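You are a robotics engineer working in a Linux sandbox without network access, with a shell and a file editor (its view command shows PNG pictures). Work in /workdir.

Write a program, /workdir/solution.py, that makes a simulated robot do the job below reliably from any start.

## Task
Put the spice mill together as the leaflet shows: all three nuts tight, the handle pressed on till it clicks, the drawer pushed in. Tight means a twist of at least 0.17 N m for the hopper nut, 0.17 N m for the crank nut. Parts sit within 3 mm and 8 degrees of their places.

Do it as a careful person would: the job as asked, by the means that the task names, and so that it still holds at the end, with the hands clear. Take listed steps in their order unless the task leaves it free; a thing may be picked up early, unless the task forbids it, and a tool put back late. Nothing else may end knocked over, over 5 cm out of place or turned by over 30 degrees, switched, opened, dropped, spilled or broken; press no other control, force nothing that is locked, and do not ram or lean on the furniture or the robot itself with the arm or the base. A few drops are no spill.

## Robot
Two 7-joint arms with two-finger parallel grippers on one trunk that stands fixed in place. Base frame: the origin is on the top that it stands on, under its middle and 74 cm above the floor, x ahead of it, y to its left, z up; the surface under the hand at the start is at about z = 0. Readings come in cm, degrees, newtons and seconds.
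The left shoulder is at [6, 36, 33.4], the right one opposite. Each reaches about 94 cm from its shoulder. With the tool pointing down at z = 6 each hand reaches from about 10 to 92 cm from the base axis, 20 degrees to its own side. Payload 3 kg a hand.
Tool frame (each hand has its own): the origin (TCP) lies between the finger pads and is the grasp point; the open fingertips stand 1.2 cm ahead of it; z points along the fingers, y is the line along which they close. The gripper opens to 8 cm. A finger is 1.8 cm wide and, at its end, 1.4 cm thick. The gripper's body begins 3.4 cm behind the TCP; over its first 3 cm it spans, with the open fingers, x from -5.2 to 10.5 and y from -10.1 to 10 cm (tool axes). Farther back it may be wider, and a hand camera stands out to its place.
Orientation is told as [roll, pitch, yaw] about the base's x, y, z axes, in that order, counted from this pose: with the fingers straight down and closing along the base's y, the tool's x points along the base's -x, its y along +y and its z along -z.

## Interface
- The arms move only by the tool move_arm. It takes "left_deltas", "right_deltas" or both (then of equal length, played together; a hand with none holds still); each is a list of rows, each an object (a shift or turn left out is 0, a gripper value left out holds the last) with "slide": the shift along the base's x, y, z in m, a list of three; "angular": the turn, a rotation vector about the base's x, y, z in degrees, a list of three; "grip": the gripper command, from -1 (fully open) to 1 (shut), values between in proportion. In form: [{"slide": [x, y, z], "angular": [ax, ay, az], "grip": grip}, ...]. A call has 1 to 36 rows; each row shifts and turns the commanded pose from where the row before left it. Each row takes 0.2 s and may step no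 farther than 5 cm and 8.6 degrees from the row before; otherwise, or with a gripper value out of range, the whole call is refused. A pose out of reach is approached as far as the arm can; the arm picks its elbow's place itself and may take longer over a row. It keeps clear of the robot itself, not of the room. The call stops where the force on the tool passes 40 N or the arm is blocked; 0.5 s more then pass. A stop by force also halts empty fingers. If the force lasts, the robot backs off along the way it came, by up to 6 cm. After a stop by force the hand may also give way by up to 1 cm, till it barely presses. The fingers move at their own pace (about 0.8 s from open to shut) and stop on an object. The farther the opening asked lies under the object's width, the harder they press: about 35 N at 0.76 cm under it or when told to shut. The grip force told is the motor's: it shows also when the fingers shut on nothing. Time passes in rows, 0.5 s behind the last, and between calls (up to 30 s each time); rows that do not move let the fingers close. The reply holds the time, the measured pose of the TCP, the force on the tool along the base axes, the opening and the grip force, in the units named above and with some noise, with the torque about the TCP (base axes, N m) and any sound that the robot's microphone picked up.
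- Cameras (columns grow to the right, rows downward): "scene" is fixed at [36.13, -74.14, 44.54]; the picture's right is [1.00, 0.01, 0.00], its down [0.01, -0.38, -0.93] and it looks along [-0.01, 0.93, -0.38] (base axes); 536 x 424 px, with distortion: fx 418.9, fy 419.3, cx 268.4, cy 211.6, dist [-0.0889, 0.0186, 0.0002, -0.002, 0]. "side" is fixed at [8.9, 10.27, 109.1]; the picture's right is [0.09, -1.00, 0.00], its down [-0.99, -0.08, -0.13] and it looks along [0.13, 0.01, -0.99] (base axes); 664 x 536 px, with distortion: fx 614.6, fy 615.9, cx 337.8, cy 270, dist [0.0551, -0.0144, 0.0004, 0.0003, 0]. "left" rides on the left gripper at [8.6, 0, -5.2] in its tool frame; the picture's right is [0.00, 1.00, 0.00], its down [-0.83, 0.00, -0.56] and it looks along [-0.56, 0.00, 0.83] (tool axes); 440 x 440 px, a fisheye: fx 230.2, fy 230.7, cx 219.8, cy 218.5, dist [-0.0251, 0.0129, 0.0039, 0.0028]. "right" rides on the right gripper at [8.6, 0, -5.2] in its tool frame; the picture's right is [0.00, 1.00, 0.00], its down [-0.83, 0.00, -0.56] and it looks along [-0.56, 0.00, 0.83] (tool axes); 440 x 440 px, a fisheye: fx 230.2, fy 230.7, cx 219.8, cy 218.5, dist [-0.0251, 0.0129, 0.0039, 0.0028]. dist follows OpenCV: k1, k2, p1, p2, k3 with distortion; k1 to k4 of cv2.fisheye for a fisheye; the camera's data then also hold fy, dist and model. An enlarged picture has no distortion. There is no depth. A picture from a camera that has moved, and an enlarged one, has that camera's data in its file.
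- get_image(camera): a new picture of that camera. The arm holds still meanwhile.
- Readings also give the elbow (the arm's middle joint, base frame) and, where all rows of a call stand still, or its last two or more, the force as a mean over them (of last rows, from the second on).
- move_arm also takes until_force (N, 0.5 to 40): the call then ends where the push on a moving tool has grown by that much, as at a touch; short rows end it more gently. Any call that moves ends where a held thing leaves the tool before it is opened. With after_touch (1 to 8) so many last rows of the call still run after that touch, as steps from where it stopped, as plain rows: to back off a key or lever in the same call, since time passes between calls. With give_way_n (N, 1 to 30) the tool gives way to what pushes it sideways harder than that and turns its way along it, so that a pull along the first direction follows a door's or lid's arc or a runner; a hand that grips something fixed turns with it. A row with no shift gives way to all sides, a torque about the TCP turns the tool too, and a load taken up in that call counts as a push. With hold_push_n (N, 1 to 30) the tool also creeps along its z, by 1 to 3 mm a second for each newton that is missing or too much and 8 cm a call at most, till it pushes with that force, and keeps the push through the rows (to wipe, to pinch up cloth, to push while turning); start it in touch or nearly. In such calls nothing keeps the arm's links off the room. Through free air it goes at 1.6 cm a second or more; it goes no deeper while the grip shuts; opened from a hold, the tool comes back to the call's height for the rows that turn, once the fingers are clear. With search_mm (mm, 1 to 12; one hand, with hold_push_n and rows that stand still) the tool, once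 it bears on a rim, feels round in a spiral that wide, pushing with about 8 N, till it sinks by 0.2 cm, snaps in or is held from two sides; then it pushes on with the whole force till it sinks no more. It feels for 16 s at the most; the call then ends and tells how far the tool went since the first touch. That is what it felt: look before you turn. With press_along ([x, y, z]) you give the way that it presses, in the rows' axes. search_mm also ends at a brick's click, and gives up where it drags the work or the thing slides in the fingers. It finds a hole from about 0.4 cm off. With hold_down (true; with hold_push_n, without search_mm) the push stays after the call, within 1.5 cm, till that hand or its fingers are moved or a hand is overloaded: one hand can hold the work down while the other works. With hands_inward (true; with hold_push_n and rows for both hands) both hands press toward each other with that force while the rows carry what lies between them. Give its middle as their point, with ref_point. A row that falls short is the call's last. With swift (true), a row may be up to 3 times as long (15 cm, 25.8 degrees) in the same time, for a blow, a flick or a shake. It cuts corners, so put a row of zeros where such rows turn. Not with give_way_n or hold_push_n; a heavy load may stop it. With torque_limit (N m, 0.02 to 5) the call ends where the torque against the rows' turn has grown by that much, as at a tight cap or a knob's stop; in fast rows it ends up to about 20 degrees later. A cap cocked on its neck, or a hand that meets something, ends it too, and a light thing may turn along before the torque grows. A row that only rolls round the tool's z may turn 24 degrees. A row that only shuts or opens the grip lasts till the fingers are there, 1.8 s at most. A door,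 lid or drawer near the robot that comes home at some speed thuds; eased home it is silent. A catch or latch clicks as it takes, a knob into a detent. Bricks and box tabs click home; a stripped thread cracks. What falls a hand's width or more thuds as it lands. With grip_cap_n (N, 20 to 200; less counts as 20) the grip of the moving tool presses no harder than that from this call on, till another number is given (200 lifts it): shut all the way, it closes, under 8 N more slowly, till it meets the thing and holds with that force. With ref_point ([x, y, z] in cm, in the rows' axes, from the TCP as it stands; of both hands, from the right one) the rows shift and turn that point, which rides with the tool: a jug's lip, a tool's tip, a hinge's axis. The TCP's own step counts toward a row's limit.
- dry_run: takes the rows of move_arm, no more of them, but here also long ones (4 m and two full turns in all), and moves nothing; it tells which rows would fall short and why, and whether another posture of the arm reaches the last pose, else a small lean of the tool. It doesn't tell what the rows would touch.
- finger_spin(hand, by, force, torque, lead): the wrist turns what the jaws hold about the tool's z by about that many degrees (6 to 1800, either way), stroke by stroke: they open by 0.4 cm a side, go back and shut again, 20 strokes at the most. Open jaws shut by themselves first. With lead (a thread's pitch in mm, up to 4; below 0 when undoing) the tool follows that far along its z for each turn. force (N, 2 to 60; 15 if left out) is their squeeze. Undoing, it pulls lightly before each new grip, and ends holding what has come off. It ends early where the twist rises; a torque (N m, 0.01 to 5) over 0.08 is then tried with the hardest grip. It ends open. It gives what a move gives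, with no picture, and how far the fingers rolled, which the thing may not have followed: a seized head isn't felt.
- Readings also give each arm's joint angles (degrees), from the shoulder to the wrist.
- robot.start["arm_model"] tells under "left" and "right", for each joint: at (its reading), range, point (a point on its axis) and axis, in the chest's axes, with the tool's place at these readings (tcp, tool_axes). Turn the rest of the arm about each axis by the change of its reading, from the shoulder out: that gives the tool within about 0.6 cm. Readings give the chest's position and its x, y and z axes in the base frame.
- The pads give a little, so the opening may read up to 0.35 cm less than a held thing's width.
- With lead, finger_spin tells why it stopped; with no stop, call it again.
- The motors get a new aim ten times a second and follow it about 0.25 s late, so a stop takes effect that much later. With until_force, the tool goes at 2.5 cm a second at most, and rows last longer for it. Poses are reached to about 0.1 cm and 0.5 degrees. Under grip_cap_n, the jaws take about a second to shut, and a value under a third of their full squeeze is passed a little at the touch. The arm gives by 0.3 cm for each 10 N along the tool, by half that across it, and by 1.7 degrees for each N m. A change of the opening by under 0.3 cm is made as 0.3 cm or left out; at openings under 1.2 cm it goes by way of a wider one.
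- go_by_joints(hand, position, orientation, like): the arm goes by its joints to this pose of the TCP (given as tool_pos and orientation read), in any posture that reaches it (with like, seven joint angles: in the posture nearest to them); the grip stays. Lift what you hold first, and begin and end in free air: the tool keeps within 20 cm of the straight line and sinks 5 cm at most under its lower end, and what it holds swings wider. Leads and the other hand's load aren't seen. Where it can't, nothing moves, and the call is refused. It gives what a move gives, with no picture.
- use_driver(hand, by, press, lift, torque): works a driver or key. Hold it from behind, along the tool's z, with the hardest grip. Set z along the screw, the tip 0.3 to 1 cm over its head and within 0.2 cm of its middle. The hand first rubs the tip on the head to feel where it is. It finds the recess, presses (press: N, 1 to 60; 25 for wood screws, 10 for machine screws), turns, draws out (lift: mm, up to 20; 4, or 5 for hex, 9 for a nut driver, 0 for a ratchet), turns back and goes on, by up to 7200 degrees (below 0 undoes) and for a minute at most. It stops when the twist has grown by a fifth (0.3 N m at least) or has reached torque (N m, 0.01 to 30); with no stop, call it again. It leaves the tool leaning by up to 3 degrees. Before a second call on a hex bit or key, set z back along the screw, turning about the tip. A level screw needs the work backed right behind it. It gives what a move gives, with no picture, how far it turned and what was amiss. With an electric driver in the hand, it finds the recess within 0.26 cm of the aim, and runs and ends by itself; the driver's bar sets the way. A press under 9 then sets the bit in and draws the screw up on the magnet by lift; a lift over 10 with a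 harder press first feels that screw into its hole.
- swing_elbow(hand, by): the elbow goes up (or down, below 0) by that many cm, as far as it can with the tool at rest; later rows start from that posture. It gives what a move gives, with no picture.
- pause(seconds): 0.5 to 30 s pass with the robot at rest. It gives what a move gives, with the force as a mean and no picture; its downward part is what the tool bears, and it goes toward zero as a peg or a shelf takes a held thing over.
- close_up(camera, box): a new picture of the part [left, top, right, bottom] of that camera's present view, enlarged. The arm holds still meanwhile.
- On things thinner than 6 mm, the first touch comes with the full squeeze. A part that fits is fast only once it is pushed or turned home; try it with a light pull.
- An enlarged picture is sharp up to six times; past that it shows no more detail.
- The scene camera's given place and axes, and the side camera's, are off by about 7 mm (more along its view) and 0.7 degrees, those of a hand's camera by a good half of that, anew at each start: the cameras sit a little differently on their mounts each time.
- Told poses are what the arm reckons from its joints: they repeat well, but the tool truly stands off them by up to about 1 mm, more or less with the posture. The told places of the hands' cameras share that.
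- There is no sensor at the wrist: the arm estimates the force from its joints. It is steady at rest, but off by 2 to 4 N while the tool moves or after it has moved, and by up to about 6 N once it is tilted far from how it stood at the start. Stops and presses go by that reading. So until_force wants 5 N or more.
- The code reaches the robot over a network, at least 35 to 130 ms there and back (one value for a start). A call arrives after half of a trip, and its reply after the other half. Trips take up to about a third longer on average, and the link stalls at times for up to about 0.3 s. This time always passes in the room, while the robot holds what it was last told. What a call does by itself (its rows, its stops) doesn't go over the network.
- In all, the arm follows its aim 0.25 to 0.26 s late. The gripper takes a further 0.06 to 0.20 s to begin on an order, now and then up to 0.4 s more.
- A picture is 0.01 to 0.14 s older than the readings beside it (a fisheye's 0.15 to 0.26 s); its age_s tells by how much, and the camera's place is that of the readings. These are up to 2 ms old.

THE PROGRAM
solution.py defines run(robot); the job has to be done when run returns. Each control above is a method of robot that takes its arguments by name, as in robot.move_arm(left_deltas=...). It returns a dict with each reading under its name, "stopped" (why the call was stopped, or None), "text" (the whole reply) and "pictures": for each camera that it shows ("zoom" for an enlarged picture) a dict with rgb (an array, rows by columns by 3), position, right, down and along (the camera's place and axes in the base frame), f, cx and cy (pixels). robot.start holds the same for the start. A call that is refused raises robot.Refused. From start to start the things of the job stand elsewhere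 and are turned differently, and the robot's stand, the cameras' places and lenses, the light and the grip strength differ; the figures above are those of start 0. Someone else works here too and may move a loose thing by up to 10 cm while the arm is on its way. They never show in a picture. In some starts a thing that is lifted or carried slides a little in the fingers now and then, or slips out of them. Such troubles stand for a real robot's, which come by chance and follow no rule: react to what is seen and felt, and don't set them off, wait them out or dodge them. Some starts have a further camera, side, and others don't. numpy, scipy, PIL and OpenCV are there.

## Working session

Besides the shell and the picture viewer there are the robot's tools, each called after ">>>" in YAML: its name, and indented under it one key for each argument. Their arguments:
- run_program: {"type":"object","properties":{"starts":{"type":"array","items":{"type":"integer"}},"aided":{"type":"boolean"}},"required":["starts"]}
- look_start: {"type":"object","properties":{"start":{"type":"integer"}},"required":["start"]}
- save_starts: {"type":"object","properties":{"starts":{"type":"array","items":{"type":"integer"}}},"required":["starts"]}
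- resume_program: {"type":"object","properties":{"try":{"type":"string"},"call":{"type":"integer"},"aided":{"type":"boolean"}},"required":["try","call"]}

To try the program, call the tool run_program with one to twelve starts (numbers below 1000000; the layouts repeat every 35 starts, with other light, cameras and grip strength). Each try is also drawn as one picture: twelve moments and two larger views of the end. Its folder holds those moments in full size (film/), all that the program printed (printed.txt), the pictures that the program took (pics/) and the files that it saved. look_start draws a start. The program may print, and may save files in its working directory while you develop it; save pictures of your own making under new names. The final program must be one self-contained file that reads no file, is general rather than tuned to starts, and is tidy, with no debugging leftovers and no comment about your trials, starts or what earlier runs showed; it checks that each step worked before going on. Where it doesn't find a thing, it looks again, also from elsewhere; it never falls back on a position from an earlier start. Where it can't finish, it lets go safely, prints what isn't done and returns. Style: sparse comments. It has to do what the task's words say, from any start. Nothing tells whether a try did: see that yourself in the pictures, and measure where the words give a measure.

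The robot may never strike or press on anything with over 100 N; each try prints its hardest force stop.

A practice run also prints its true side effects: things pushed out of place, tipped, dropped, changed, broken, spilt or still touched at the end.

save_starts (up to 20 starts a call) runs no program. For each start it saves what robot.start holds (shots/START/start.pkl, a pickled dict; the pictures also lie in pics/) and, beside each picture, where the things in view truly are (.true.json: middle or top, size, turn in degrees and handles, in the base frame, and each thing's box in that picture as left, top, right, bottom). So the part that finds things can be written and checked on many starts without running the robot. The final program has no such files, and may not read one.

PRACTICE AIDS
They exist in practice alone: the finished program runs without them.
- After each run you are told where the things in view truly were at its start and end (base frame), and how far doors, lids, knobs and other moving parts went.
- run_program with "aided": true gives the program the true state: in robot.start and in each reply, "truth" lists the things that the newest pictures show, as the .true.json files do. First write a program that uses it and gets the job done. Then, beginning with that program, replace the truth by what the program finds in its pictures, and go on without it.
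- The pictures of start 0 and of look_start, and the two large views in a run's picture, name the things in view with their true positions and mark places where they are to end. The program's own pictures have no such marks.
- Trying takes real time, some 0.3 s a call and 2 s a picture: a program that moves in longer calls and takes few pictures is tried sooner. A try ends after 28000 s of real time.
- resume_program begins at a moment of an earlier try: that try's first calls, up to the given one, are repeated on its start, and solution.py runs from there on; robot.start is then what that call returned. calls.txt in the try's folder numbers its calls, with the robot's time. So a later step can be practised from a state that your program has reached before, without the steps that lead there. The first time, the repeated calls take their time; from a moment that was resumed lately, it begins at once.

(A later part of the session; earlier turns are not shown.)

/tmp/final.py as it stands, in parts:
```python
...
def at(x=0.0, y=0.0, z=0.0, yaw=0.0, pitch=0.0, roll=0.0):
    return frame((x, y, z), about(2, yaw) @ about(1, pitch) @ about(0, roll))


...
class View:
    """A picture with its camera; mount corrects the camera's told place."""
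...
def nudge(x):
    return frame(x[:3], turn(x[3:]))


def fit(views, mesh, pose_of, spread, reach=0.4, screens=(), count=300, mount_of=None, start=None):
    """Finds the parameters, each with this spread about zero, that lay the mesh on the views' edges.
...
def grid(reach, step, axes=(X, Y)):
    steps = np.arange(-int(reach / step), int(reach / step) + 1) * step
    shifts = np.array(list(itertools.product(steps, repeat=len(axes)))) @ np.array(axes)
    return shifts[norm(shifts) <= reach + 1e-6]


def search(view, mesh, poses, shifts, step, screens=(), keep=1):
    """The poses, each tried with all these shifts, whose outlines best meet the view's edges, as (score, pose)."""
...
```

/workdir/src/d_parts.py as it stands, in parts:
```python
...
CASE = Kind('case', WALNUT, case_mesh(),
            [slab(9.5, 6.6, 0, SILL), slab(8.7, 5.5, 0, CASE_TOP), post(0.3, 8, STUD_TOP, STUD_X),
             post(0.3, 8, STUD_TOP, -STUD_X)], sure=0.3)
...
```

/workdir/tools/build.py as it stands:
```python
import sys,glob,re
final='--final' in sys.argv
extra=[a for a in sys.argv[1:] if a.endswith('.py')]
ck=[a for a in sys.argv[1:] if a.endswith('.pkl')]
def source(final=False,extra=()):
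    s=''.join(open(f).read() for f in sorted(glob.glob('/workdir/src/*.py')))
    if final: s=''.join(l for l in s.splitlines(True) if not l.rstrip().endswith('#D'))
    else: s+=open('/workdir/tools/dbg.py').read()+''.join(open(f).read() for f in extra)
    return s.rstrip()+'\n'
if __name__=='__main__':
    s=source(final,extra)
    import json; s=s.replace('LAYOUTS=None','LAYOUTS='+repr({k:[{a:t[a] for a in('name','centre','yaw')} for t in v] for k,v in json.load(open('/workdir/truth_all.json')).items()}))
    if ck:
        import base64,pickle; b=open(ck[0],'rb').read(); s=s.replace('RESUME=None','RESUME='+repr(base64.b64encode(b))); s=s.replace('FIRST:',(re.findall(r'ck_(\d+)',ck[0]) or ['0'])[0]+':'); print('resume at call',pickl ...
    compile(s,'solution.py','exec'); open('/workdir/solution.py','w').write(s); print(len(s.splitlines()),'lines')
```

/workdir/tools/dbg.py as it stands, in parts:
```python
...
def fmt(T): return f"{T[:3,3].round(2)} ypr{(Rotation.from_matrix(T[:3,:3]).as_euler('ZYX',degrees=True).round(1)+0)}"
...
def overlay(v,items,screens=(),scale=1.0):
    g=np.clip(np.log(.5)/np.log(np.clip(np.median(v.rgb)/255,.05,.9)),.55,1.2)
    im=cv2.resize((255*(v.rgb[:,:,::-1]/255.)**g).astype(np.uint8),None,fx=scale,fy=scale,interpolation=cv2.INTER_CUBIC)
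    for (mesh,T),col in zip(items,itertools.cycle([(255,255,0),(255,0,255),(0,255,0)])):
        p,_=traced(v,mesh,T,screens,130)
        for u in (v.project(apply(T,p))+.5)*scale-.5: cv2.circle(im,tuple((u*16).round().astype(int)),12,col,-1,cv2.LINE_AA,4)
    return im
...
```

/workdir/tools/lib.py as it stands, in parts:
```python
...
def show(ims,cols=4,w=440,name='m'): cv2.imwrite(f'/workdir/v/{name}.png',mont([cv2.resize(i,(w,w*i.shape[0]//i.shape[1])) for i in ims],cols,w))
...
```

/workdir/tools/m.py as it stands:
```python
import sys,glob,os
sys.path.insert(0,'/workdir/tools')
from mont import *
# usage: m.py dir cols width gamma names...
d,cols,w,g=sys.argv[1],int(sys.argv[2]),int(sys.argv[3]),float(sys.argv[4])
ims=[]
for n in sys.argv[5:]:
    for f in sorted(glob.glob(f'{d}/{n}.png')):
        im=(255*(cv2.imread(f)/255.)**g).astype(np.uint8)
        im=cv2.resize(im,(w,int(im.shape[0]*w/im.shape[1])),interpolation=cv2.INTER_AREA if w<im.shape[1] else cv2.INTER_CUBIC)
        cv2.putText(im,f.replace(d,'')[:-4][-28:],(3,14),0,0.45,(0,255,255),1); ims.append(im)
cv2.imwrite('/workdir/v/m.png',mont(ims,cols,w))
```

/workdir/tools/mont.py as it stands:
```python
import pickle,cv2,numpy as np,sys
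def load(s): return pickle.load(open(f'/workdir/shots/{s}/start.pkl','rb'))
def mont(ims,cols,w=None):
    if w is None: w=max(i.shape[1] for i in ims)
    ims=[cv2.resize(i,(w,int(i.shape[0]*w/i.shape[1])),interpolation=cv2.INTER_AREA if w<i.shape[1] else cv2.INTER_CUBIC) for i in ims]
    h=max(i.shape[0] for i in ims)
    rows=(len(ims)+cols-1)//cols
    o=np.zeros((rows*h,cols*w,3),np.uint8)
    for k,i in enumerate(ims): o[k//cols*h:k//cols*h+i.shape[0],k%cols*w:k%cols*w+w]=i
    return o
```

>>> run_program:
  starts: [244,247,249,250,251,252,253,254,255,257,258,260]

```text
start 244: the program ran to its end; ended at 1630 s after 1165 calls; force stops 0; side effects: none; picture: runs/073_start244/film.png
truly, at the start (base frame, cm): spice mill case middle [39.5, 1.3, 5.3], turned 161.0 degrees; burr spindle middle [40.1, 18.0, 6.2], turned -115.0 degrees; burr ring middle [16.2, 22.7, 1.2], turned -19.0 degrees; mill hopper middle [27.9, 31.6, 2.3], turned 103.0 degrees; spindle collar middle [38.5, 38.6, 0.6], turned 139.0 degrees; mill crank middle [20.0, -7.6, 1.2], turned -73.0 degrees; mill drawer middle [33.5, -36.2, 1.9], turned -11.0 degrees; hopper nut middle [19.3, 10.6, 0.7], turned -77.0 degrees; hopper nut middle [47.1, -21.6, 0.7], turned -26.0 degrees; crank nut middle [12.0, 1.7, 1.0], turned 64.0 degrees; crank handle middle [11.4, -14.4, 1.3], turned 70.0 degrees; mill leaflet middle [63.2, 7.3, 13.3], turned -92.0 degrees; spindle holder middle [40.1, 18.0, 0.9], turned -115.0 degrees
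truly, at the end (base frame, cm): spice mill case middle [37.5, -8.6, 5.3], turned 159.0 degrees; burr spindle middle [37.5, -8.7, 10.8], turned 63.0 degrees; burr ring middle [37.5, -8.6, 8.2], turned 39.0 degrees; mill hopper middle [37.5, -8.7, 10.9], turned 159.0 degrees; spindle collar middle [37.4, -8.7, 13.7], turned -17.0 degrees; mill crank middle [34.1, -7.4, 15.5], turned 160.0 degrees; mill drawer middle [38.3, -6.6, 2.9], turned 159.0 degrees; hopper nut middle [44.3, -11.2, 9.8], turned -160.0 degrees; hopper nut middle [30.8, -6.1, 9.7], turned -70.0 degrees; crank nut middle [37.4, -8.7, 16.1], turned -49.0 degrees; crank handle middle [30.7, -6.2, 16.8], turned 79.0 degrees
the spice mill is together

start 247: the program ran to its end; ended at 1838 s after 1215 calls; force stops 1, the hardest at 40 N; side effects: none; picture: runs/073_start247/film.png
truly, at the start (base frame, cm): spice mill case middle [39.3, 19.1, 5.3], turned 117.0 degrees; burr spindle middle [42.1, 38.2, 6.2], turned -129.0 degrees; burr ring middle [44.4, 56.5, 1.2], turned 97.0 degrees; mill hopper middle [18.3, 45.1, 2.3], turned 179.0 degrees; spindle collar middle [24.2, 55.7, 0.6], turned -68.0 degrees; mill crank middle [20.7, -32.0, 1.2], turned -78.0 degrees; mill drawer middle [23.3, -3.7, 1.9], turned -96.0 degrees; hopper nut middle [7.5, -12.2, 0.7], turned 105.0 degrees; hopper nut middle [25.6, 12.1, 0.7], turned 161.0 degrees; crank nut middle [34.5, 4.6, 1.0], turned 166.0 degrees; crank handle middle [32.8, -15.2, 1.3], turned -138.0 degrees; mill leaflet middle [62.4, 5.0, 13.3], turned -87.0 degrees; spindle holder middle [42.1, 38.2, 0.9], turned -129.0 degrees
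truly, at the end (base frame, cm): spice mill case middle [27.1, 17.3, 5.3], turned 116.0 degrees; burr spindle middle [27.1, 17.4, 10.8], turned -69.0 degrees; burr ring middle [27.1, 17.3, 8.2], turned -4.0 degrees; mill hopper middle [27.1, 17.4, 10.9], turned 116.0 degrees; spindle collar middle [27.1, 17.4, 13.7], turned 130.0 degrees; mill crank middle [25.4, 20.6, 15.5], turned 117.0 degrees; mill drawer middle [29.1, 18.2, 2.9], turned 116.0 degrees; hopper nut middle [24.0, 23.8, 9.7], turned -149.0 degrees; hopper nut middle [30.2, 10.8, 9.7], turned 123.0 degrees; crank nut middle [27.0, 17.4, 16.1], turned -170.0 degrees; crank handle middle [23.8, 23.8, 16.8], turned 38.0 degrees
trying again: the hopper nut is not where it was
the spice mill is together

start 249: the program ran to its end; ended at 1521 s after 1113 calls; force stops 0; side effects: none; picture: runs/073_start249/film.png
truly, at the start (base frame, cm): spice mill case middle [36.2, 0.4, 5.3], turned -88.0 degrees; burr spindle middle [47.8, 12.7, 6.2], turned -89.0 degrees; burr ring middle [34.9, 26.4, 1.2], turned 90.0 degrees; mill hopper middle [23.3, 22.1, 2.3], turned 88.0 degrees; spindle collar middle [47.1, 30.4, 0.6], turned 138.0 degrees; mill crank middle [43.6, -21.3, 1.2], turned -109.0 degrees; mill drawer middle [15.8, -0.7, 1.9], turned -110.0 degrees; hopper nut middle [47.7, -5.4, 0.7], turned -115.0 degrees; hopper nut middle [17.9, -13.7, 0.7], turned -33.0 degrees; crank nut middle [34.5, -30.5, 1.0], turned 136.0 degrees; crank handle middle [33.3, -13.0, 1.3], turned 85.0 degrees; mill leaflet middle [61.6, -13.5, 13.3], turned -93.0 degrees; spindle holder middle [47.8, 12.7, 0.9], turned -89.0 degrees
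truly, at the end (base frame, cm): spice mill case middle [36.2, 0.5, 5.3], turned -89.0 degrees; burr spindle middle [36.2, 0.5, 10.8], turned -8.0 degrees; burr ring middle [36.2, 0.5, 8.2], turned 91.0 degrees; mill hopper middle [36.2, 0.5, 10.9], turned 91.0 degrees; spindle collar middle [36.3, 0.5, 13.7], turned 23.0 degrees; mill crank middle [36.3, -3.2, 15.5], turned -90.0 degrees; mill drawer middle [34.0, 0.5, 2.9], turned -89.0 degrees; hopper nut middle [36.1, 7.7, 9.7], turned 173.0 degrees; hopper nut middle [36.3, -6.7, 9.7], turned 37.0 degrees; crank nut middle [36.2, 0.4, 16.1], turned 7.0 degrees; crank handle middle [36.3, -6.8, 16.8], turned -120.0 degrees
trying again: the hopper slipped out of the fingers
trying again: the hopper nut slipped out of the fingers
the spice mill is together

start 250: the program ran to its end; ended at 1357 s after 1009 calls; force stops 1, the hardest at 40 N; side effects: none; picture: runs/073_start250/film.png
truly, at the start (base frame, cm): spice mill case middle [40.2, 5.2, 5.3], turned -42.0 degrees; burr spindle middle [38.2, 25.5, 6.2], turned -76.0 degrees; burr ring middle [21.6, 18.4, 1.2], turned -147.0 degrees; mill hopper middle [52.0, 43.5, 2.3], turned -173.0 degrees; spindle collar middle [24.1, 25.2, 0.6], turned 20.0 degrees; mill crank middle [27.2, -34.7, 1.2], turned 12.0 degrees; mill drawer middle [31.5, -18.0, 1.9], turned 174.0 degrees; hopper nut middle [43.0, -16.9, 0.7], turned -107.0 degrees; hopper nut middle [20.0, -27.5, 0.7], turned -16.0 degrees; crank nut middle [24.8, -2.4, 1.0], turned -74.0 degrees; crank handle middle [7.6, -13.0, 1.3], turned 54.0 degrees; mill leaflet middle [64.0, 4.0, 13.3], turned -92.0 degrees; spindle holder middle [38.2, 25.5, 0.9], turned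 -76.0 degrees
truly, at the end (base frame, cm): spice mill case middle [40.2, 5.2, 5.3], turned -43.0 degrees; burr spindle middle [40.2, 5.3, 10.8], turned -142.0 degrees; burr ring middle [40.2, 5.3, 8.2], turned -103.0 degrees; mill hopper middle [40.2, 5.3, 10.9], turned 137.0 degrees; spindle collar middle [40.2, 5.3, 13.7], turned 1.0 degrees; mill crank middle [42.9, 2.8, 15.5], turned -43.0 degrees; mill drawer middle [38.8, 3.7, 2.9], turned -43.0 degrees; hopper nut middle [35.0, 10.2, 9.7], turned -104.0 degrees; hopper nut middle [45.5, 0.3, 9.7], turned 25.0 degrees; crank nut middle [40.2, 5.3, 16.1], turned -50.0 degrees; crank handle middle [45.5, 0.4, 16.9], turned -75.0 degrees
the spice mill is together

start 251: the program ran to its end; ended at 1372 s after 1010 calls; force stops 0; side effects: none; picture: runs/073_start251/film.png
truly, at the start (base frame, cm): spice mill case middle [35.0, -3.4, 5.3], turned -90.0 degrees; burr spindle middle [38.1, 17.9, 6.2], turned -108.0 degrees; burr ring middle [41.9, 27.3, 1.2], turned -146.0 degrees; mill hopper middle [12.3, 14.4, 2.3], turned 140.0 degrees; spindle collar middle [17.2, -4.1, 0.6], turned -48.0 degrees; mill crank middle [20.2, -47.5, 1.2], turned 169.0 degrees; mill drawer middle [45.0, -23.7, 1.9], turned -15.0 degrees; hopper nut middle [22.9, -39.4, 0.7], turned -38.0 degrees; hopper nut middle [5.0, -21.3, 0.7], turned -102.0 degrees; crank nut middle [34.1, -33.7, 1.0], turned 87.0 degrees; crank handle middle [18.1, -17.3, 1.3], turned 1.0 degrees; mill leaflet middle [64.0, -8.9, 13.3], turned -92.0 degrees; spindle holder middle [38.1, 17.9, 0.9], turned -108.0 degrees
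truly, at the end (base frame, cm): spice mill case middle [35.0, -3.4, 5.3], turned -90.0 degrees; burr spindle middle [35.0, -3.5, 10.8], turned -11.0 degrees; burr ring middle [35.0, -3.4, 8.2], turned -150.0 degrees; mill hopper middle [35.0, -3.5, 10.9], turned 90.0 degrees; spindle collar middle [35.0, -3.5, 13.7], turned -56.0 degrees; mill crank middle [34.9, -7.1, 15.5], turned -92.0 degrees; mill drawer middle [32.8, -3.3, 2.9], turned -90.0 degrees; hopper nut middle [35.0, -10.6, 9.7], turned -23.0 degrees; hopper nut middle [34.9, 3.8, 9.7], turned -104.0 degrees; crank nut middle [35.0, -3.6, 16.1], turned -40.0 degrees; crank handle middle [34.8, -10.8, 16.8], turned -9.0 degrees
trying again: the burr ring is not where it was
the spice mill is together

start 252: the program ran to its end; ended at 1730 s after 1262 calls; force stops 0; side effects: none; picture: runs/073_start252/film.png
truly, at the start (base frame, cm): spice mill case middle [35.0, -13.4, 5.3], turned -90.0 degrees; burr spindle middle [32.3, 0.9, 6.2], turned -91.0 degrees; burr ring middle [48.1, -8.7, 1.2], turned -154.0 degrees; mill hopper middle [19.4, 10.6, 2.3], turned 75.0 degrees; spindle collar middle [40.1, 16.3, 0.6], turned 33.0 degrees; mill crank middle [46.9, -51.7, 1.2], turned 171.0 degrees; mill drawer middle [36.8, -36.4, 1.9], turned 35.0 degrees; hopper nut middle [15.8, -14.9, 0.7], turned -50.0 degrees; hopper nut middle [24.2, -6.9, 0.7], turned -60.0 degrees; crank nut middle [28.6, -62.0, 1.0], turned -116.0 degrees; crank handle middle [20.3, -51.2, 1.3], turned -100.0 degrees; mill leaflet middle [63.6, -9.8, 13.3], turned -87.0 degrees; spindle holder middle [32.3, 0.9, 0.9], turned -91.0 degrees
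truly, at the end (base frame, cm): spice mill case middle [35.0, -13.2, 5.3], turned -91.0 degrees; burr spindle middle [35.1, -13.2, 10.8], turned -99.0 degrees; burr ring middle [35.1, -13.2, 8.2], turned 149.0 degrees; mill hopper middle [35.0, -13.2, 10.9], turned 90.0 degrees; spindle collar middle [35.0, -13.2, 13.7], turned -88.0 degrees; mill crank middle [34.9, -16.8, 15.5], turned -93.0 degrees; mill drawer middle [32.9, -13.0, 2.9], turned -91.0 degrees; hopper nut middle [35.0, -20.4, 9.7], turned -68.0 degrees; hopper nut middle [35.1, -6.0, 9.8], turned -112.0 degrees; crank nut middle [35.1, -13.2, 16.1], turned 101.0 degrees; crank handle middle [34.8, -20.4, 16.9], turned -44.0 degrees
trying again: the fingers missed the hopper
trying again: the fingers do not get to the hopper nut
trying again: the fingers do not get to the hopper nut
the spice mill is together

start 253: the program ran to its end; ended at 948 s after 453 calls; force stops 0; side effects: none; picture: runs/073_start253/film.png
truly, at the start (base frame, cm): spice mill case middle [34.3, 8.5, 5.3], turned -82.0 degrees; burr spindle middle [28.1, 28.6, 6.2], turned -91.0 degrees; burr ring middle [30.6, 50.7, 1.2], turned -39.0 degrees; mill hopper middle [13.7, 5.1, 2.3], turned 86.0 degrees; spindle collar middle [46.8, 20.7, 0.6], turned -117.0 degrees; mill crank middle [54.1, -27.7, 1.2], turned 158.0 degrees; mill drawer middle [31.4, -19.6, 1.9], turned 159.0 degrees; hopper nut middle [3.5, -7.3, 0.7], turned -80.0 degrees; hopper nut middle [19.8, -7.6, 0.7], turned 24.0 degrees; crank nut middle [21.5, -13.9, 1.0], turned 51.0 degrees; crank handle middle [42.8, -17.7, 1.3], turned 79.0 degrees; mill leaflet middle [61.3, 2.9, 13.3], turned -93.0 degrees; spindle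 holder middle [28.1, 28.6, 0.9], turned -91.0 degrees
truly, at the end (base frame, cm): spice mill case middle [34.2, 7.9, 5.3], turned -84.0 degrees; burr spindle middle [34.2, 7.9, 10.8], turned -82.0 degrees; burr ring middle [34.2, 7.9, 8.2], turned -84.0 degrees; mill hopper middle [34.2, 7.9, 10.9], turned 96.0 degrees; spindle collar middle [46.8, 20.7, 0.6], turned -117.0 degrees; mill crank middle [54.1, -27.7, 1.2], turned 158.0 degrees; mill drawer middle [31.4, -19.6, 1.9], turned 159.0 degrees; hopper nut middle [3.5, -7.3, 0.7], turned -80.0 degrees; hopper nut middle [35.0, 0.7, 9.7], turned -50.0 degrees; crank nut middle [21.5, -13.9, 1.0], turned 51.0 degrees; crank handle middle [42.8, -17.7, 1.3], turned 79.0 degrees
trying again: no way to take the hopper nut
trying again: no way to take the hopper nut
trying again: no way to take the hopper nut
trying again: no way to take the hopper nut
trying again: no way to take the hopper nut
trying again: no way to take the hopper nut
trying again: no way to take the hopper nut
trying again: no way to take the hopper nut
trying again: no way to take the hopper nut
trying again: no way to take the hopper nut
trying again: no way to take the hopper nut
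trying again: no way to take the hopper nut
stopping: too many tries
not done: second hopper nut tight, collar on the spindle, crank on the square, crank nut tight, crank along the case, handle pressed on, crank still along the case, drawer pushed in, crank left along the case

start 254: the program ran to its end; ended at 5308 s after 3448 calls; force stops 1, the hardest at 40 N; side effects: none; picture: runs/073_start254/film.png
truly, at the start (base frame, cm): spice mill case middle [39.4, 4.1, 5.3], turned -91.0 degrees; burr spindle middle [28.0, 27.0, 6.2], turned -80.0 degrees; burr ring middle [61.5, 24.9, 1.2], turned 96.0 degrees; mill hopper middle [15.7, 5.1, 2.3], turned -93.0 degrees; spindle collar middle [39.3, 27.2, 0.6], turned 18.0 degrees; mill crank middle [27.0, -12.3, 1.2], turned -116.0 degrees; mill drawer middle [39.4, -14.0, 1.9], turned -83.0 degrees; hopper nut middle [9.3, -18.0, 0.7], turned -53.0 degrees; hopper nut middle [26.0, 7.7, 0.7], turned -170.0 degrees; crank nut middle [40.5, -27.2, 1.0], turned -145.0 degrees; crank handle middle [20.2, -24.5, 1.3], turned 174.0 degrees; mill leaflet middle [59.9, -3.8, 13.3], turned -85.0 degrees; spindle holder middle [28.0, 27.0, 0.9], turned -80.0 degrees
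truly, at the end (base frame, cm): spice mill case middle [39.1, 3.9, 5.3], turned -94.0 degrees; burr spindle middle [39.1, 3.9, 10.8], turned 169.0 degrees; burr ring middle [39.1, 3.9, 8.2], turned -33.0 degrees; mill hopper middle [39.1, 3.9, 10.9], turned -94.0 degrees; spindle collar middle [39.1, 3.8, 13.7], turned -146.0 degrees; mill crank middle [39.1, 0.2, 15.5], turned -92.0 degrees; mill drawer middle [63.7, 13.3, 4.7], turned 123.0 degrees; hopper nut middle [38.7, -3.3, 9.7], turned -63.0 degrees; hopper nut middle [39.6, 11.1, 9.7], turned 128.0 degrees; crank nut middle [39.1, 3.7, 16.1], turned -49.0 degrees; crank handle middle [39.0, -3.4, 16.8], turned 38.0 degrees
trying again: the drawer slipped out of the fingers
trying again: the drawer is not where it was
trying again: no way to bring the drawer to its place
trying again: no way to take the drawer
trying again: no way to take the drawer
trying again: no way to take the drawer
trying again: no way to take the drawer
trying again: no way to take the drawer
trying again: no way to take the drawer
trying again: no way to take the drawer
trying again: no way to take the drawer
trying again: no way to take the drawer
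stopping: too many tries
not done: drawer pushed in, crank left along the case

start 255: the program ran to its end; ended at 174 s after 136 calls; force stops 0; side effects: none; picture: runs/073_start255/film.png
truly, at the start (base frame, cm): spice mill case middle [40.3, -1.8, 5.3], turned 6.0 degrees; burr spindle middle [48.2, 26.9, 6.2], turned -90.0 degrees; burr ring middle [38.1, 15.1, 1.2], turned -43.0 degrees; mill hopper middle [20.8, 24.3, 2.3], turned 73.0 degrees; spindle collar middle [34.3, 41.7, 0.6], turned -74.0 degrees; mill crank middle [24.7, 2.2, 1.2], turned 109.0 degrees; mill drawer middle [37.3, -23.0, 1.9], turned -21.0 degrees; hopper nut middle [25.5, -7.4, 0.7], turned 21.0 degrees; hopper nut middle [39.7, -33.8, 0.7], turned -103.0 degrees; crank nut middle [11.2, 6.6, 1.0], turned 74.0 degrees; crank handle middle [22.8, -23.7, 1.3], turned -70.0 degrees; mill leaflet middle [64.2, 9.0, 13.3], turned -89.0 degrees; spindle holder middle [48.2, 26.9, 0.9], turned -90.0 degrees
truly, at the end (base frame, cm): spice mill case middle [40.3, -1.8, 5.3], turned 6.0 degrees; burr spindle middle [48.2, 26.9, 6.2], turned -90.0 degrees; burr ring middle [38.1, 15.1, 1.2], turned -43.0 degrees; mill hopper middle [20.8, 24.3, 2.3], turned 73.0 degrees; spindle collar middle [34.3, 41.7, 0.6], turned -74.0 degrees; mill crank middle [24.7, 2.2, 1.2], turned 109.0 degrees; mill drawer middle [37.3, -23.0, 1.9], turned -21.0 degrees; hopper nut middle [25.5, -7.4, 0.7], turned 21.0 degrees; hopper nut middle [39.7, -33.8, 0.7], turned -103.0 degrees; crank nut middle [11.2, 6.6, 1.0], turned 74.0 degrees; crank handle middle [22.8, -23.7, 1.3], turned -70.0 degrees
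stopping: not found: spindle
not done: room round the case, spindle in its bearing, burr ring in its pocket, hopper on the case, first hopper nut tight, second hopper nut tight, collar on the spindle, crank on the square, crank nut tight, crank along the case, handle pressed on, crank still along the case, drawer pushed in, crank left along the case

start 257: the program ran to its end; ended at 1621 s after 1105 calls; force stops 1, the hardest at 40 N; side effects: none; picture: runs/073_start257/film.png
truly, at the start (base frame, cm): spice mill case middle [39.9, -2.1, 5.3], turned 66.0 degrees; burr spindle middle [38.5, 15.5, 6.2], turned -101.0 degrees; burr ring middle [50.6, 21.6, 1.2], turned -175.0 degrees; mill hopper middle [27.4, 24.2, 2.3], turned 96.0 degrees; spindle collar middle [53.5, 38.6, 0.6], turned 177.0 degrees; mill crank middle [22.7, -35.1, 1.2], turned -130.0 degrees; mill drawer middle [37.9, -30.9, 1.9], turned -49.0 degrees; hopper nut middle [24.6, 1.0, 0.7], turned 27.0 degrees; hopper nut middle [28.4, -50.1, 0.7], turned 105.0 degrees; crank nut middle [20.7, -12.9, 1.0], turned 25.0 degrees; crank handle middle [49.9, -16.9, 1.3], turned -8.0 degrees; mill leaflet middle [63.8, -4.5, 13.3], turned -88.0 degrees; spindle holder middle [38.5, 15.5, 0.9], turned -101.0 degrees
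truly, at the end (base frame, cm): spice mill case middle [31.7, -0.3, 5.3], turned 66.0 degrees; burr spindle middle [31.8, -0.3, 10.8], turned 63.0 degrees; burr ring middle [31.7, -0.3, 8.2], turned 67.0 degrees; mill hopper middle [31.8, -0.3, 10.9], turned 66.0 degrees; spindle collar middle [31.8, -0.2, 13.7], turned 77.0 degrees; mill crank middle [33.1, 3.1, 15.5], turned 69.0 degrees; mill drawer middle [33.7, -1.2, 2.9], turned 66.0 degrees; hopper nut middle [34.6, 6.3, 9.7], turned 8.0 degrees; hopper nut middle [28.8, -6.9, 9.8], turned 169.0 degrees; crank nut middle [31.8, -0.2, 16.1], turned 134.0 degrees; crank handle middle [34.4, 6.5, 16.8], turned 2.0 degrees
the spice mill is together

start 258: the program ran to its end; ended at 1464 s after 1078 calls; force stops 0; side effects: none; picture: runs/073_start258/film.png
truly, at the start (base frame, cm): spice mill case middle [28.2, 7.7, 5.3], turned 93.0 degrees; burr spindle middle [38.5, 30.1, 6.2], turned -110.0 degrees; burr ring middle [24.5, 24.8, 1.2], turned 80.0 degrees; mill hopper middle [28.3, 45.4, 2.3], turned -13.0 degrees; spindle collar middle [14.8, 19.8, 0.6], turned 57.0 degrees; mill crank middle [46.6, 1.1, 1.2], turned 16.0 degrees; mill drawer middle [35.7, -12.4, 1.9], turned 53.0 degrees; hopper nut middle [11.0, 7.0, 0.7], turned 90.0 degrees; hopper nut middle [39.6, 6.9, 0.7], turned -76.0 degrees; crank nut middle [17.6, -4.7, 1.0], turned 39.0 degrees; crank handle middle [19.3, -11.8, 1.3], turned 19.0 degrees; mill leaflet middle [63.1, 6.2, 13.3], turned -90.0 degrees; spindle holder middle [38.5, 30.1, 0.9], turned -110.0 degrees
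truly, at the end (base frame, cm): spice mill case middle [28.3, 7.7, 5.3], turned 93.0 degrees; burr spindle middle [28.3, 7.8, 10.8], turned -5.0 degrees; burr ring middle [28.2, 7.7, 8.2], turned -27.0 degrees; mill hopper middle [28.3, 7.8, 10.9], turned -87.0 degrees; spindle collar middle [28.3, 7.8, 13.7], turned 121.0 degrees; mill crank middle [28.0, 11.4, 15.5], turned 93.0 degrees; mill drawer middle [30.4, 7.7, 2.9], turned 93.0 degrees; hopper nut middle [27.9, 14.9, 9.7], turned 57.0 degrees; hopper nut middle [28.6, 0.5, 9.7], turned 151.0 degrees; crank nut middle [28.2, 7.8, 16.1], turned -64.0 degrees; crank handle middle [27.8, 15.0, 16.8], turned 28.0 degrees
trying again: the fingers missed the collar
the spice mill is together

start 260: the program ran to its end; ended at 1485 s after 1061 calls; force stops 0; side effects: none; picture: runs/073_start260/film.png
truly, at the start (base frame, cm): spice mill case middle [42.3, 4.1, 5.3], turned 93.0 degrees; burr spindle middle [40.2, 28.4, 6.2], turned -70.0 degrees; burr ring middle [34.0, 39.8, 1.2], turned -30.0 degrees; mill hopper middle [10.6, 19.2, 2.3], turned -146.0 degrees; spindle collar middle [47.5, 25.6, 0.6], turned -49.0 degrees; mill crank middle [27.8, 1.7, 1.2], turned 53.0 degrees; mill drawer middle [38.5, -25.8, 1.9], turned 107.0 degrees; hopper nut middle [41.3, -14.3, 0.7], turned -156.0 degrees; hopper nut middle [44.4, -9.8, 0.7], turned 7.0 degrees; crank nut middle [22.5, -29.6, 1.0], turned 7.0 degrees; crank handle middle [30.0, -36.5, 1.3], turned -177.0 degrees; mill leaflet middle [62.3, 8.3, 13.3], turned -89.0 degrees; spindle holder middle [40.2, 28.4, 0.9], turned -70.0 degrees
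truly, at the end (base frame, cm): spice mill case middle [30.5, 4.2, 5.3], turned 93.0 degrees; burr spindle middle [30.4, 4.2, 10.8], turned -5.0 degrees; burr ring middle [30.5, 4.2, 8.2], turned -87.0 degrees; mill hopper middle [30.4, 4.2, 10.9], turned -88.0 degrees; spindle collar middle [30.4, 4.2, 13.7], turned -100.0 degrees; mill crank middle [30.3, 7.8, 15.5], turned 92.0 degrees; mill drawer middle [32.6, 4.2, 2.9], turned 93.0 degrees; hopper nut middle [30.1, 11.4, 9.7], turned -165.0 degrees; hopper nut middle [30.8, -3.0, 9.8], turned 16.0 degrees; crank nut middle [30.4, 4.3, 16.1], turned -111.0 degrees; crank handle middle [30.2, 11.5, 16.8], turned 21.0 degrees
the spice mill is together
```

```bash
cd /workdir; grep -v "head pan" runs/073_start255/log.txt | cut -c1-140 | head -50; ls runs/073_start255 | grep -i spindle; python3 tools/m.py runs/073_start255 3 420 0.8 'd*_far_spindle'
```

```text
[7s #6] found leaflet 0.8 0.8 None 0  [55.  9.]
[13s #11] found case 0.83 0.58 True [1.   0.86 0.95]  [39. -2.]
[33s #23] calibrated left [ 0.296  0.034  0.573 -0.214 -0.441  0.279  0.488  0.356 -0.606] 0.57
[52s #36] calibrated right [-0.052 -0.096  0.271  0.304 -0.13   0.146  0.407  0.206  0.422] 0.85
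[58s #40] sight case 0.74 [39.97 -1.46 -0.06] ypr[5.5 0.  0. ] moved [-0.28  0.37 -0.06] ypr[-0.2  0.   0. ]
[58s #41] front -0.12
[64s #46] found hopper 0.76 0.8 True [1.   0.62 1.  ]  [21. 25.]
[64s #47] found drawer 0.57 0.63 True [1.   0.94 1.  ]  [ 36. -26.]
[64s #48] found holder 0.7 0.77 True [1.   0.91 1.  ]  [48. 27.]
[64s #49] found hopper nut 0.71 0.8 True [1.   0.92 1.  ]  [26. -7.]
[64s #50] found hopper nut 0.69 0.8 True [1.  0.9 1. ]  [ 40. -34.]
[64s #51] found crank nut 0.65 0.78 True [1.   0.75 1.  ]  [11.  7.]
[64s #52] found burr ring 0.6 0.67 True [1.   0.91 1.  ]  [38. 15.]
[64s #53] found handle 0.53 0.72 True [1.   0.96 1.  ]  [ 22. -22.]
[64s #54] found crank 0.7 0.62 True [1. 1. 1.]  [26. -1.]
[96s #72] found spindle 0.4 0.4 False [0.02 0.65 1.  ]  [48. 27.]
[96s #73] found collar 0.6 0.85 True [1.   0.94 1.  ]  [34. 41.]
[99s #77] found spindle 0.12 0.12 False [0.05 0.67 0.89]  [48. 27.]
[110s #86] found spindle 0.13 0.13 False [0.11 0.44 0.92]  [48. 27.]
[124s #99] found spindle 0.1 0.1 False [0.02 0.69 0.97]  [48. 27.]
[169s #131] CRASH Traceback (most recent call last):
  File "solution.py", line 2565, in run
    survey(cell)
    ~~~~~~^^^^^^
  File "solution.py", line 2457, in survey
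    find(cell, others, all_lookouts(-Y))
    ~~~~^^^^^^^^^^^^^^^^^^^^^^^^^^^^^^^^
  File "solution.py", line 2416, in find
    raise Failed('not found: ' + ', '.join(part.kind.name for part in wanted))
<run_path>.Failed: not found: spindle

d022_far_spindle.pkl
d022_far_spindle.png
d025_far_spindle.pkl
d025_far_spindle.png
d028_far_spindle.pkl
d028_far_spindle.png
d032_far_spindle.pkl
d032_far_spindle.png
```

View /workdir/v/m.png

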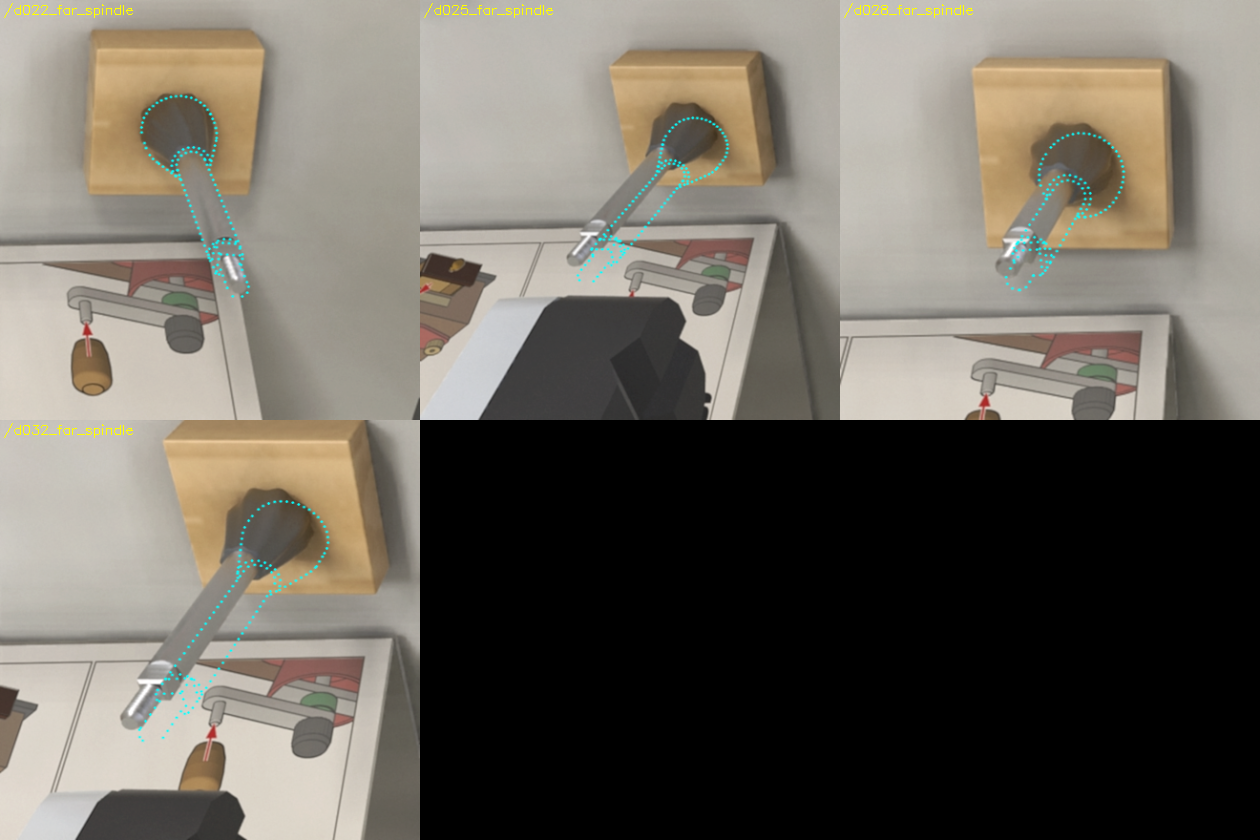

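```bash
cd /workdir; grep -h calibrated runs/06[12]_*/log.txt runs/07*/log.txt | awk '{print $NF}' | sort | tr '\n' ' '; echo; ls runs/073_start255/pics | head -40; grep -h "found spindle" runs/07[013]_*/log.txt | awk '{print $5}' | sort | tr '\n' ' '; cat runs/073_start255/pics/$(ls runs/073_start255/pics | grep zoom | grep json | head -1)
```

```text
0.57 0.79 0.8 0.81 0.81 0.81 0.81 0.82 0.82 0.82 0.82 0.82 0.82 0.82 0.82 0.82 0.82 0.82 0.83 0.83 0.83 0.83 0.83 0.83 0.83 0.83 0.83 0.83 0.83 0.84 0.84 0.84 0.84 0.84 0.84 0.84 0.84 0.84 0.84 0.84 0.84 0.84 0.84 0.84 0.84 0.84 0.84 0.84 0.84 0.84 0.84 0.84 0.84 0.85 0.85 0.85 0.85 0.85 0.85 0.85 0.85 0.85 0.85 0.85 0.85 0.85 0.86 0.86 0.86 0.86 0.86 0.86 0.86 0.86 0.86 0.86 0.86 0.86 0.86 0.86 0.86 0.86 0.86 0.86 0.86 0.86 0.86 0.86 0.86 0.86 0.86 0.87 0.87 0.87 0.87 0.87 0.87 0.87 0.87 0.87 0.87 0.88 0.88 0.88 0.88 0.89 0.89 0.89 
000_left.json
000_left.png
000_right.json
000_right.png
000_scene.json
000_scene.png
000_side.json
000_side.png
007_right.json
007_right.png
012_left.json
012_left.png
013_zoom.json
013_zoom.png
017_zoom.json
017_zoom.png
021_zoom.json
021_zoom.png
024_zoom.json
024_zoom.png
028_zoom.json
028_zoom.png
033_zoom.json
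033_zoom.png
037_zoom.json
037_zoom.png
040_zoom.json
040_zoom.png
044_zoom.json
044_zoom.png
049_zoom.json
049_zoom.png
050_zoom.json
050_zoom.png
055_right.json
055_right.png
056_zoom.json
056_zoom.png
057_zoom.json
057_zoom.png
0.1 0.12 0.13 0.4 0.53 0.55 0.55 0.55 0.57 0.57 0.57 0.58 0.59 0.59 0.59 0.59 0.59 0.6 0.6 0.61 0.61 0.62 0.63 0.63 0.63 0.63 0.64 0.64 0.65 0.65 0.67 0.67 0.68 0.68 0.69 0.7 0.74 {"position": [26.81, 17.95, 41.34], "right": [0.0015, 1.0, 0.0008], "down": [0.9382, -0.0018, 0.3461], "along": [0.3461, 0.0002, -0.9382], "f": 541.0, "cx": 546.6, "cy": 248.1, "age_s": 0.224}
```

```bash
cd /workdir; cat > /tmp/t.py <<'E'
from lib import *
from PIL import Image
D='../runs/073_start255/'
def pic(n):
    j=json.load(open(D+f'pics/{n}_zoom.json')); j['rgb']=np.array(Image.open(D+f'pics/{n}_zoom.png').convert('RGB')); return View(j)
views=[pic(n) for n in('017','021','024','028')]
P=pickle.load(open(glob.glob(D+'d*far_case.pkl')[0],'rb'))['poses'][0]; print(fmt(P))
def cal(P,reaches=(1.2,.3)):
    x=None
    for reach in reaches:
        x,s=fit(views,CASE.mesh,lambda x,_:P@at(x[6],x[7],0,x[8]),[.5]*8+[2],reach,mount_of=lambda x:nudge(x[:6]),start=x)
    return x,s
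x,s=cal(P); print(x.round(2),s)
show([overlay(v,[(CASE.mesh,P@at(x[6],x[7],0,x[8]))]) for v in views],4,330)
for v in views:
    v.mount=np.eye(4)
    sc,T=search(v,CASE.mesh,[P@at(yaw=a) for a in(-4,-2,0,2,4)],grid(2,.2),.2)[0]
    x,s=cal(T); print(round(sc,2),fmt(T),x.round(2),round(s,2),fmt(T@at(x[6],x[7],0,x[8])))
E
cd tools; OMP_NUM_THREADS=1 PYTHONPATH=.:$PYTHONPATH python3 /tmp/t.py
```

```text
[39.45 -2.45  0.  ] ypr[6. 0. 0.]
[ 0.3   0.03  0.57 -0.21 -0.44  0.28  0.49  0.36 -0.61] 0.572842017999859
0.54 [41.05 -2.05  0.  ] ypr[6. 0. 0.] [ 0.11  0.26  0.74 -0.5   0.24 -0.02 -0.74  0.27 -0.03] 0.85 [40.29 -1.86  0.  ] ypr[5.9 0.  0. ]
0.61 [40.05 -1.25  0.  ] ypr[6. 0. 0.] [ 0.11  0.26  0.74 -0.49  0.25 -0.03  0.17 -0.63 -0.03] 0.84 [40.29 -1.86  0.  ] ypr[5.9 0.  0. ]
0.63 [39.65 -2.45  0.  ] ypr[6. 0. 0.] [ 0.29  0.04  0.58 -0.24 -0.41  0.25  0.3   0.38 -0.57] 0.57 [39.91 -2.04  0.  ] ypr[5.4 0.  0. ]
0.61 [39.45 -2.05  0.  ] ypr[6. 0. 0.] [ 0.12  0.26  0.74 -0.49  0.24 -0.03  0.85  0.1  -0.03] 0.85 [40.29 -1.86  0.  ] ypr[5.9 0.  0. ]
```

View /workdir/v/m.png

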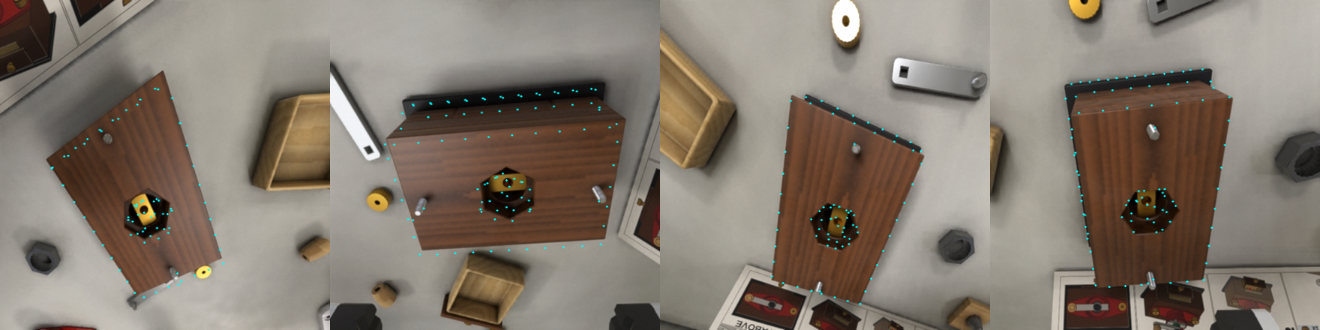

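```bash
cd /workdir; sed -n '/STEP second/,$p' runs/073_start253/log.txt | grep -v "head pan" | cut -c1-140 | head -12; grep "found hopper nut" runs/073_start253/log.txt | head -4; ls -d runs/*_start{8,43,78,113,148,183,218} 2>/dev/null; sed -n '/STEP drawer/,$p' runs/073_start254/log.txt | grep -v "head pan" | grep -vE "gripped|WIDTH|found case|squeeze" | cut -c1-150 | head -60
```

```text
[522s #378] STEP second hopper nut tight
[522s #378] squeeze 0.4
[522s #378] squeeze 0.8
[522s #378] squeeze 1.2000000000000002
[522s #378] FAILED no way to take the hopper nut
[563s #388] found case 0.81 0.8 True [1.   0.43 1.  ]  [34.  8.]
[563s #388] FAILED no way to take the hopper nut
[600s #396] found case 0.81 0.8 True [1.   0.43 1.  ]  [34.  8.]
[600s #396] FAILED no way to take the hopper nut
[635s #402] found case 0.82 0.8 True [1.   0.43 1.  ]  [34.  8.]
[635s #402] FAILED no way to take the hopper nut
[670s #408] found case 0.82 0.8 True [1.   0.43 1.  ]  [34.  8.]
[59s #46] found hopper nut 0.7 0.74 True [1.   0.91 1.  ]  [20. -8.]
[59s #47] found hopper nut 0.64 0.84 True [0.93 0.91 1.  ]  [ 3. -7.]
runs/061_start78
[1350s #978] STEP drawer pushed in
[1350s #978] shift drawer left 1.27 [ 39.07 -18.08   2.6 ] ypr[ 6.5 30.   0. ] [43.13 34.34  0.  ] ypr[-60.   0.   0.]
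[1367s #985] sight drawer 0.79 [ 36.15 -14.3   -0.  ] ypr[-83.5   0.    0. ] moved [-0.05  0.    0.  ] ypr[0. 0. 0.]
[1376s #992] inspect drawer 0.75 change [-0.08 -0.01  0.01] ypr[0. 0. 0.] 
[1382s #997] inspect drawer 0.69 change [-0.09  0.06 -0.02] ypr[0. 0. 0.] 
[1387s #1000] put pos[47.27, 32.12, 2.62] o[0.3, 30.3, 30.3] F[1.4, -0.2, 1.4] M[0.13, 0.24, 0.3] w0.37 g31.4
[1390s #1002] fit plan drawer left 0.64 1.74 [ 0.   -2.15  1.7 ] ypr[90.  0.  0.]
[1395s #1007] sight drawer 0.69 [43.23 34.45  0.  ] ypr[-59.7   0.    0. ] moved [-0.04  0.14  0.  ] ypr[0.3 0.  0. ]
[1403s #1013] inspect drawer 0.56 change [-0.03  0.   -0.22] ypr[0.3 1.2 0. ] 
[1406s #1014] go_by_joints says ['stopped (left hand): the held thing left the tool; the commanded pose is now the measured one']
[1406s #1014] FAILED the drawer slipped out of the fingers
[1417s #1025] found drawer 0.64 0.49 True [0.84 0.75 1.  ]  [59. 21.]
[1423s #1029] found drawer 0.65 0.47 True [0.76 0.79 1.  ]  [59. 21.]
[1450s #1046] found drawer 0.66 0.45 True [0.62 0.77 1.  ]  [59. 21.]
[1464s #1055] found drawer 0.66 0.47 True [0.78 0.78 1.  ]  [59. 21.]
[1535s #1103] found drawer 0.64 0.48 True [0.55 0.71 1.  ]  [59. 21.]
[1584s #1129] shift drawer left 1.84 [59.18 30.41 22.36] ypr[-50.8  10.    5.9] [46.34 33.13  0.  ] ypr[-30.   0.   0.]
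[1596s #1133] sight drawer 0.19 [53.51 23.88 18.81] ypr[-52.  -18.4  15.2] moved [ 0.8   0.47 -0.46] ypr[1.7 1.6 9.7]
[1596s #1133] FAILED the drawer is not where it was
[1609s #1146] found drawer 0.63 0.49 True [0.83 0.71 1.  ]  [59. 21.]
[1614s #1150] found drawer 0.61 0.43 True [0.67 0.79 1.  ]  [59. 21.]
[1640s #1167] found drawer 0.66 0.48 True [0.57 0.76 1.  ]  [59. 21.]
[1652s #1176] found drawer 0.64 0.53 True [0.7  0.69 1.  ]  [59. 21.]
[1652s #1176] push drawer left [56.3  21.89  1.75] ypr[-120.  -20.    0.] [60.63 19.39  1.75] ypr[-120.  -20.    0.]
[1668s #1180] move_arm says ["stopped in row 5 (left hand): the force on the tool changed by as much as was asked; the commanded pose now lies on the 
[1685s #1192] found drawer 0.55 0.42 True [0.87 0.77 1.  ]  [59. 21.]
[1685s #1193] found drawer 0.55 0.42 True [0.87 0.77 1.  ]  [59. 21.]
[1702s #1206] found drawer 0.64 0.47 True [0.59 0.74 1.  ]  [59. 21.]
[1702s #1207] found drawer 0.64 0.47 True [0.59 0.74 1.  ]  [59. 21.]
[1716s #1216] found drawer 0.67 0.47 True [0.78 0.78 1.  ]  [59. 21.]
[1716s #1217] found drawer 0.67 0.45 True [0.78 0.78 1.  ]  [59. 21.]
[1833s #1289] push drawer left [56.3  21.89  1.75] ypr[-120.  -20.    0.] [60.63 19.39  1.75] ypr[-120.  -20.    0.]
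[1853s #1296] move_arm says ["stopped in row 5 (left hand): the force on the tool changed by as much as was asked; the commanded pose now lies on the 
[1869s #1308] found drawer 0.56 0.41 True [0.88 0.78 1.  ]  [59. 21.]
[1869s #1309] found drawer 0.55 0.39 True [0.87 0.78 1.  ]  [59. 21.]
[1888s #1322] found drawer 0.64 0.44 True [0.6 0.7 1. ]  [59. 21.]
[1888s #1323] found drawer 0.63 0.47 True [0.61 0.72 1.  ]  [59. 21.]
[1900s #1332] found drawer 0.68 0.46 True [0.79 0.74 1.  ]  [59. 21.]
[1900s #1333] found drawer 0.67 0.47 True [0.79 0.74 1.  ]  [59. 21.]
[2017s #1406] push drawer left [56.3  21.89  1.75] ypr[-120.  -20.    0.] [60.63 19.39  1.75] ypr[-120.  -20.    0.]
[2038s #1413] move_arm says ["stopped in row 5 (left hand): the force on the tool changed by as much as was asked; the commanded pose now lies on the 
[2053s #1425] found drawer 0.55 0.41 True [0.86 0.77 1.  ]  [59. 21.]
[2053s #1426] found drawer 0.54 0.42 True [0.86 0.77 1.  ]  [59. 21.]
[2070s #1439] found drawer 0.64 0.49 True [0.59 0.77 1.  ]  [59. 21.]
[2070s #1440] found drawer 0.63 0.49 True [0.59 0.77 1.  ]  [59. 21.]
[2085s #1449] found drawer 0.65 0.46 True [0.78 0.76 1.  ]  [59. 21.]
[2085s #1450] found drawer 0.61 0.45 True [0.78 0.76 1.  ]  [59. 21.]
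[2196s #1522] push drawer left [56.3  21.89  1.75] ypr[-120.  -20.    0.] [60.63 19.39  1.75] ypr[-120.  -20.    0.]
[2214s #1527] move_arm says ["stopped in row 5 (left hand): the force on the tool changed by as much as was asked; the commanded pose now lies on the 
[2231s #1539] found drawer 0.57 0.4 True [0.86 0.76 1.  ]  [59. 21.]
[2231s #1540] found drawer 0.57 0.4 True [0.86 0.76 1.  ]  [59. 21.]
[2248s #1553] found drawer 0.67 0.49 True [0.6  0.74 1.  ]  [59. 21.]
[2248s #1554] found drawer 0.66 0.47 True [0.6  0.74 1.  ]  [59. 21.]
[2262s #1563] found drawer 0.67 0.45 True [0.8  0.77 1.  ]  [59. 21.]
[2262s #1564] found drawer 0.66 0.45 True [0.79 0.77 1.  ]  [59. 21.]
[2381s #1638] push drawer left [56.3  21.89  1.75] ypr[-120.  -20.    0.] [60.63 19.39  1.75] ypr[-120.  -20.    0.]
[2402s #1645] move_arm says ["stopped in row 5 (left hand): the force on the tool changed by as much as was asked; the commanded pose now lies on the 
[2418s #1657] found drawer 0.58 0.41 True [0.86 0.78 1.  ]  [59. 21.]
[2418s #1658] found drawer 0.57 0.42 True [0.86 0.78 1.  ]  [59. 21.]
[2437s #1671] found drawer 0.66 0.48 True [0.58 0.77 1.  ]  [59. 21.]
```

```bash
cd /workdir; F=($(ls runs/073_start254 | grep far_drawer.png | sort -V | sed 's/.png//')); echo ${#F[@]}; python3 tools/m.py runs/073_start254 3 400 0.8 ${F[1]} ${F[2]} ${F[3]} ${F[4]} ${F[9]} ${F[-1]}
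```

```text
80
```

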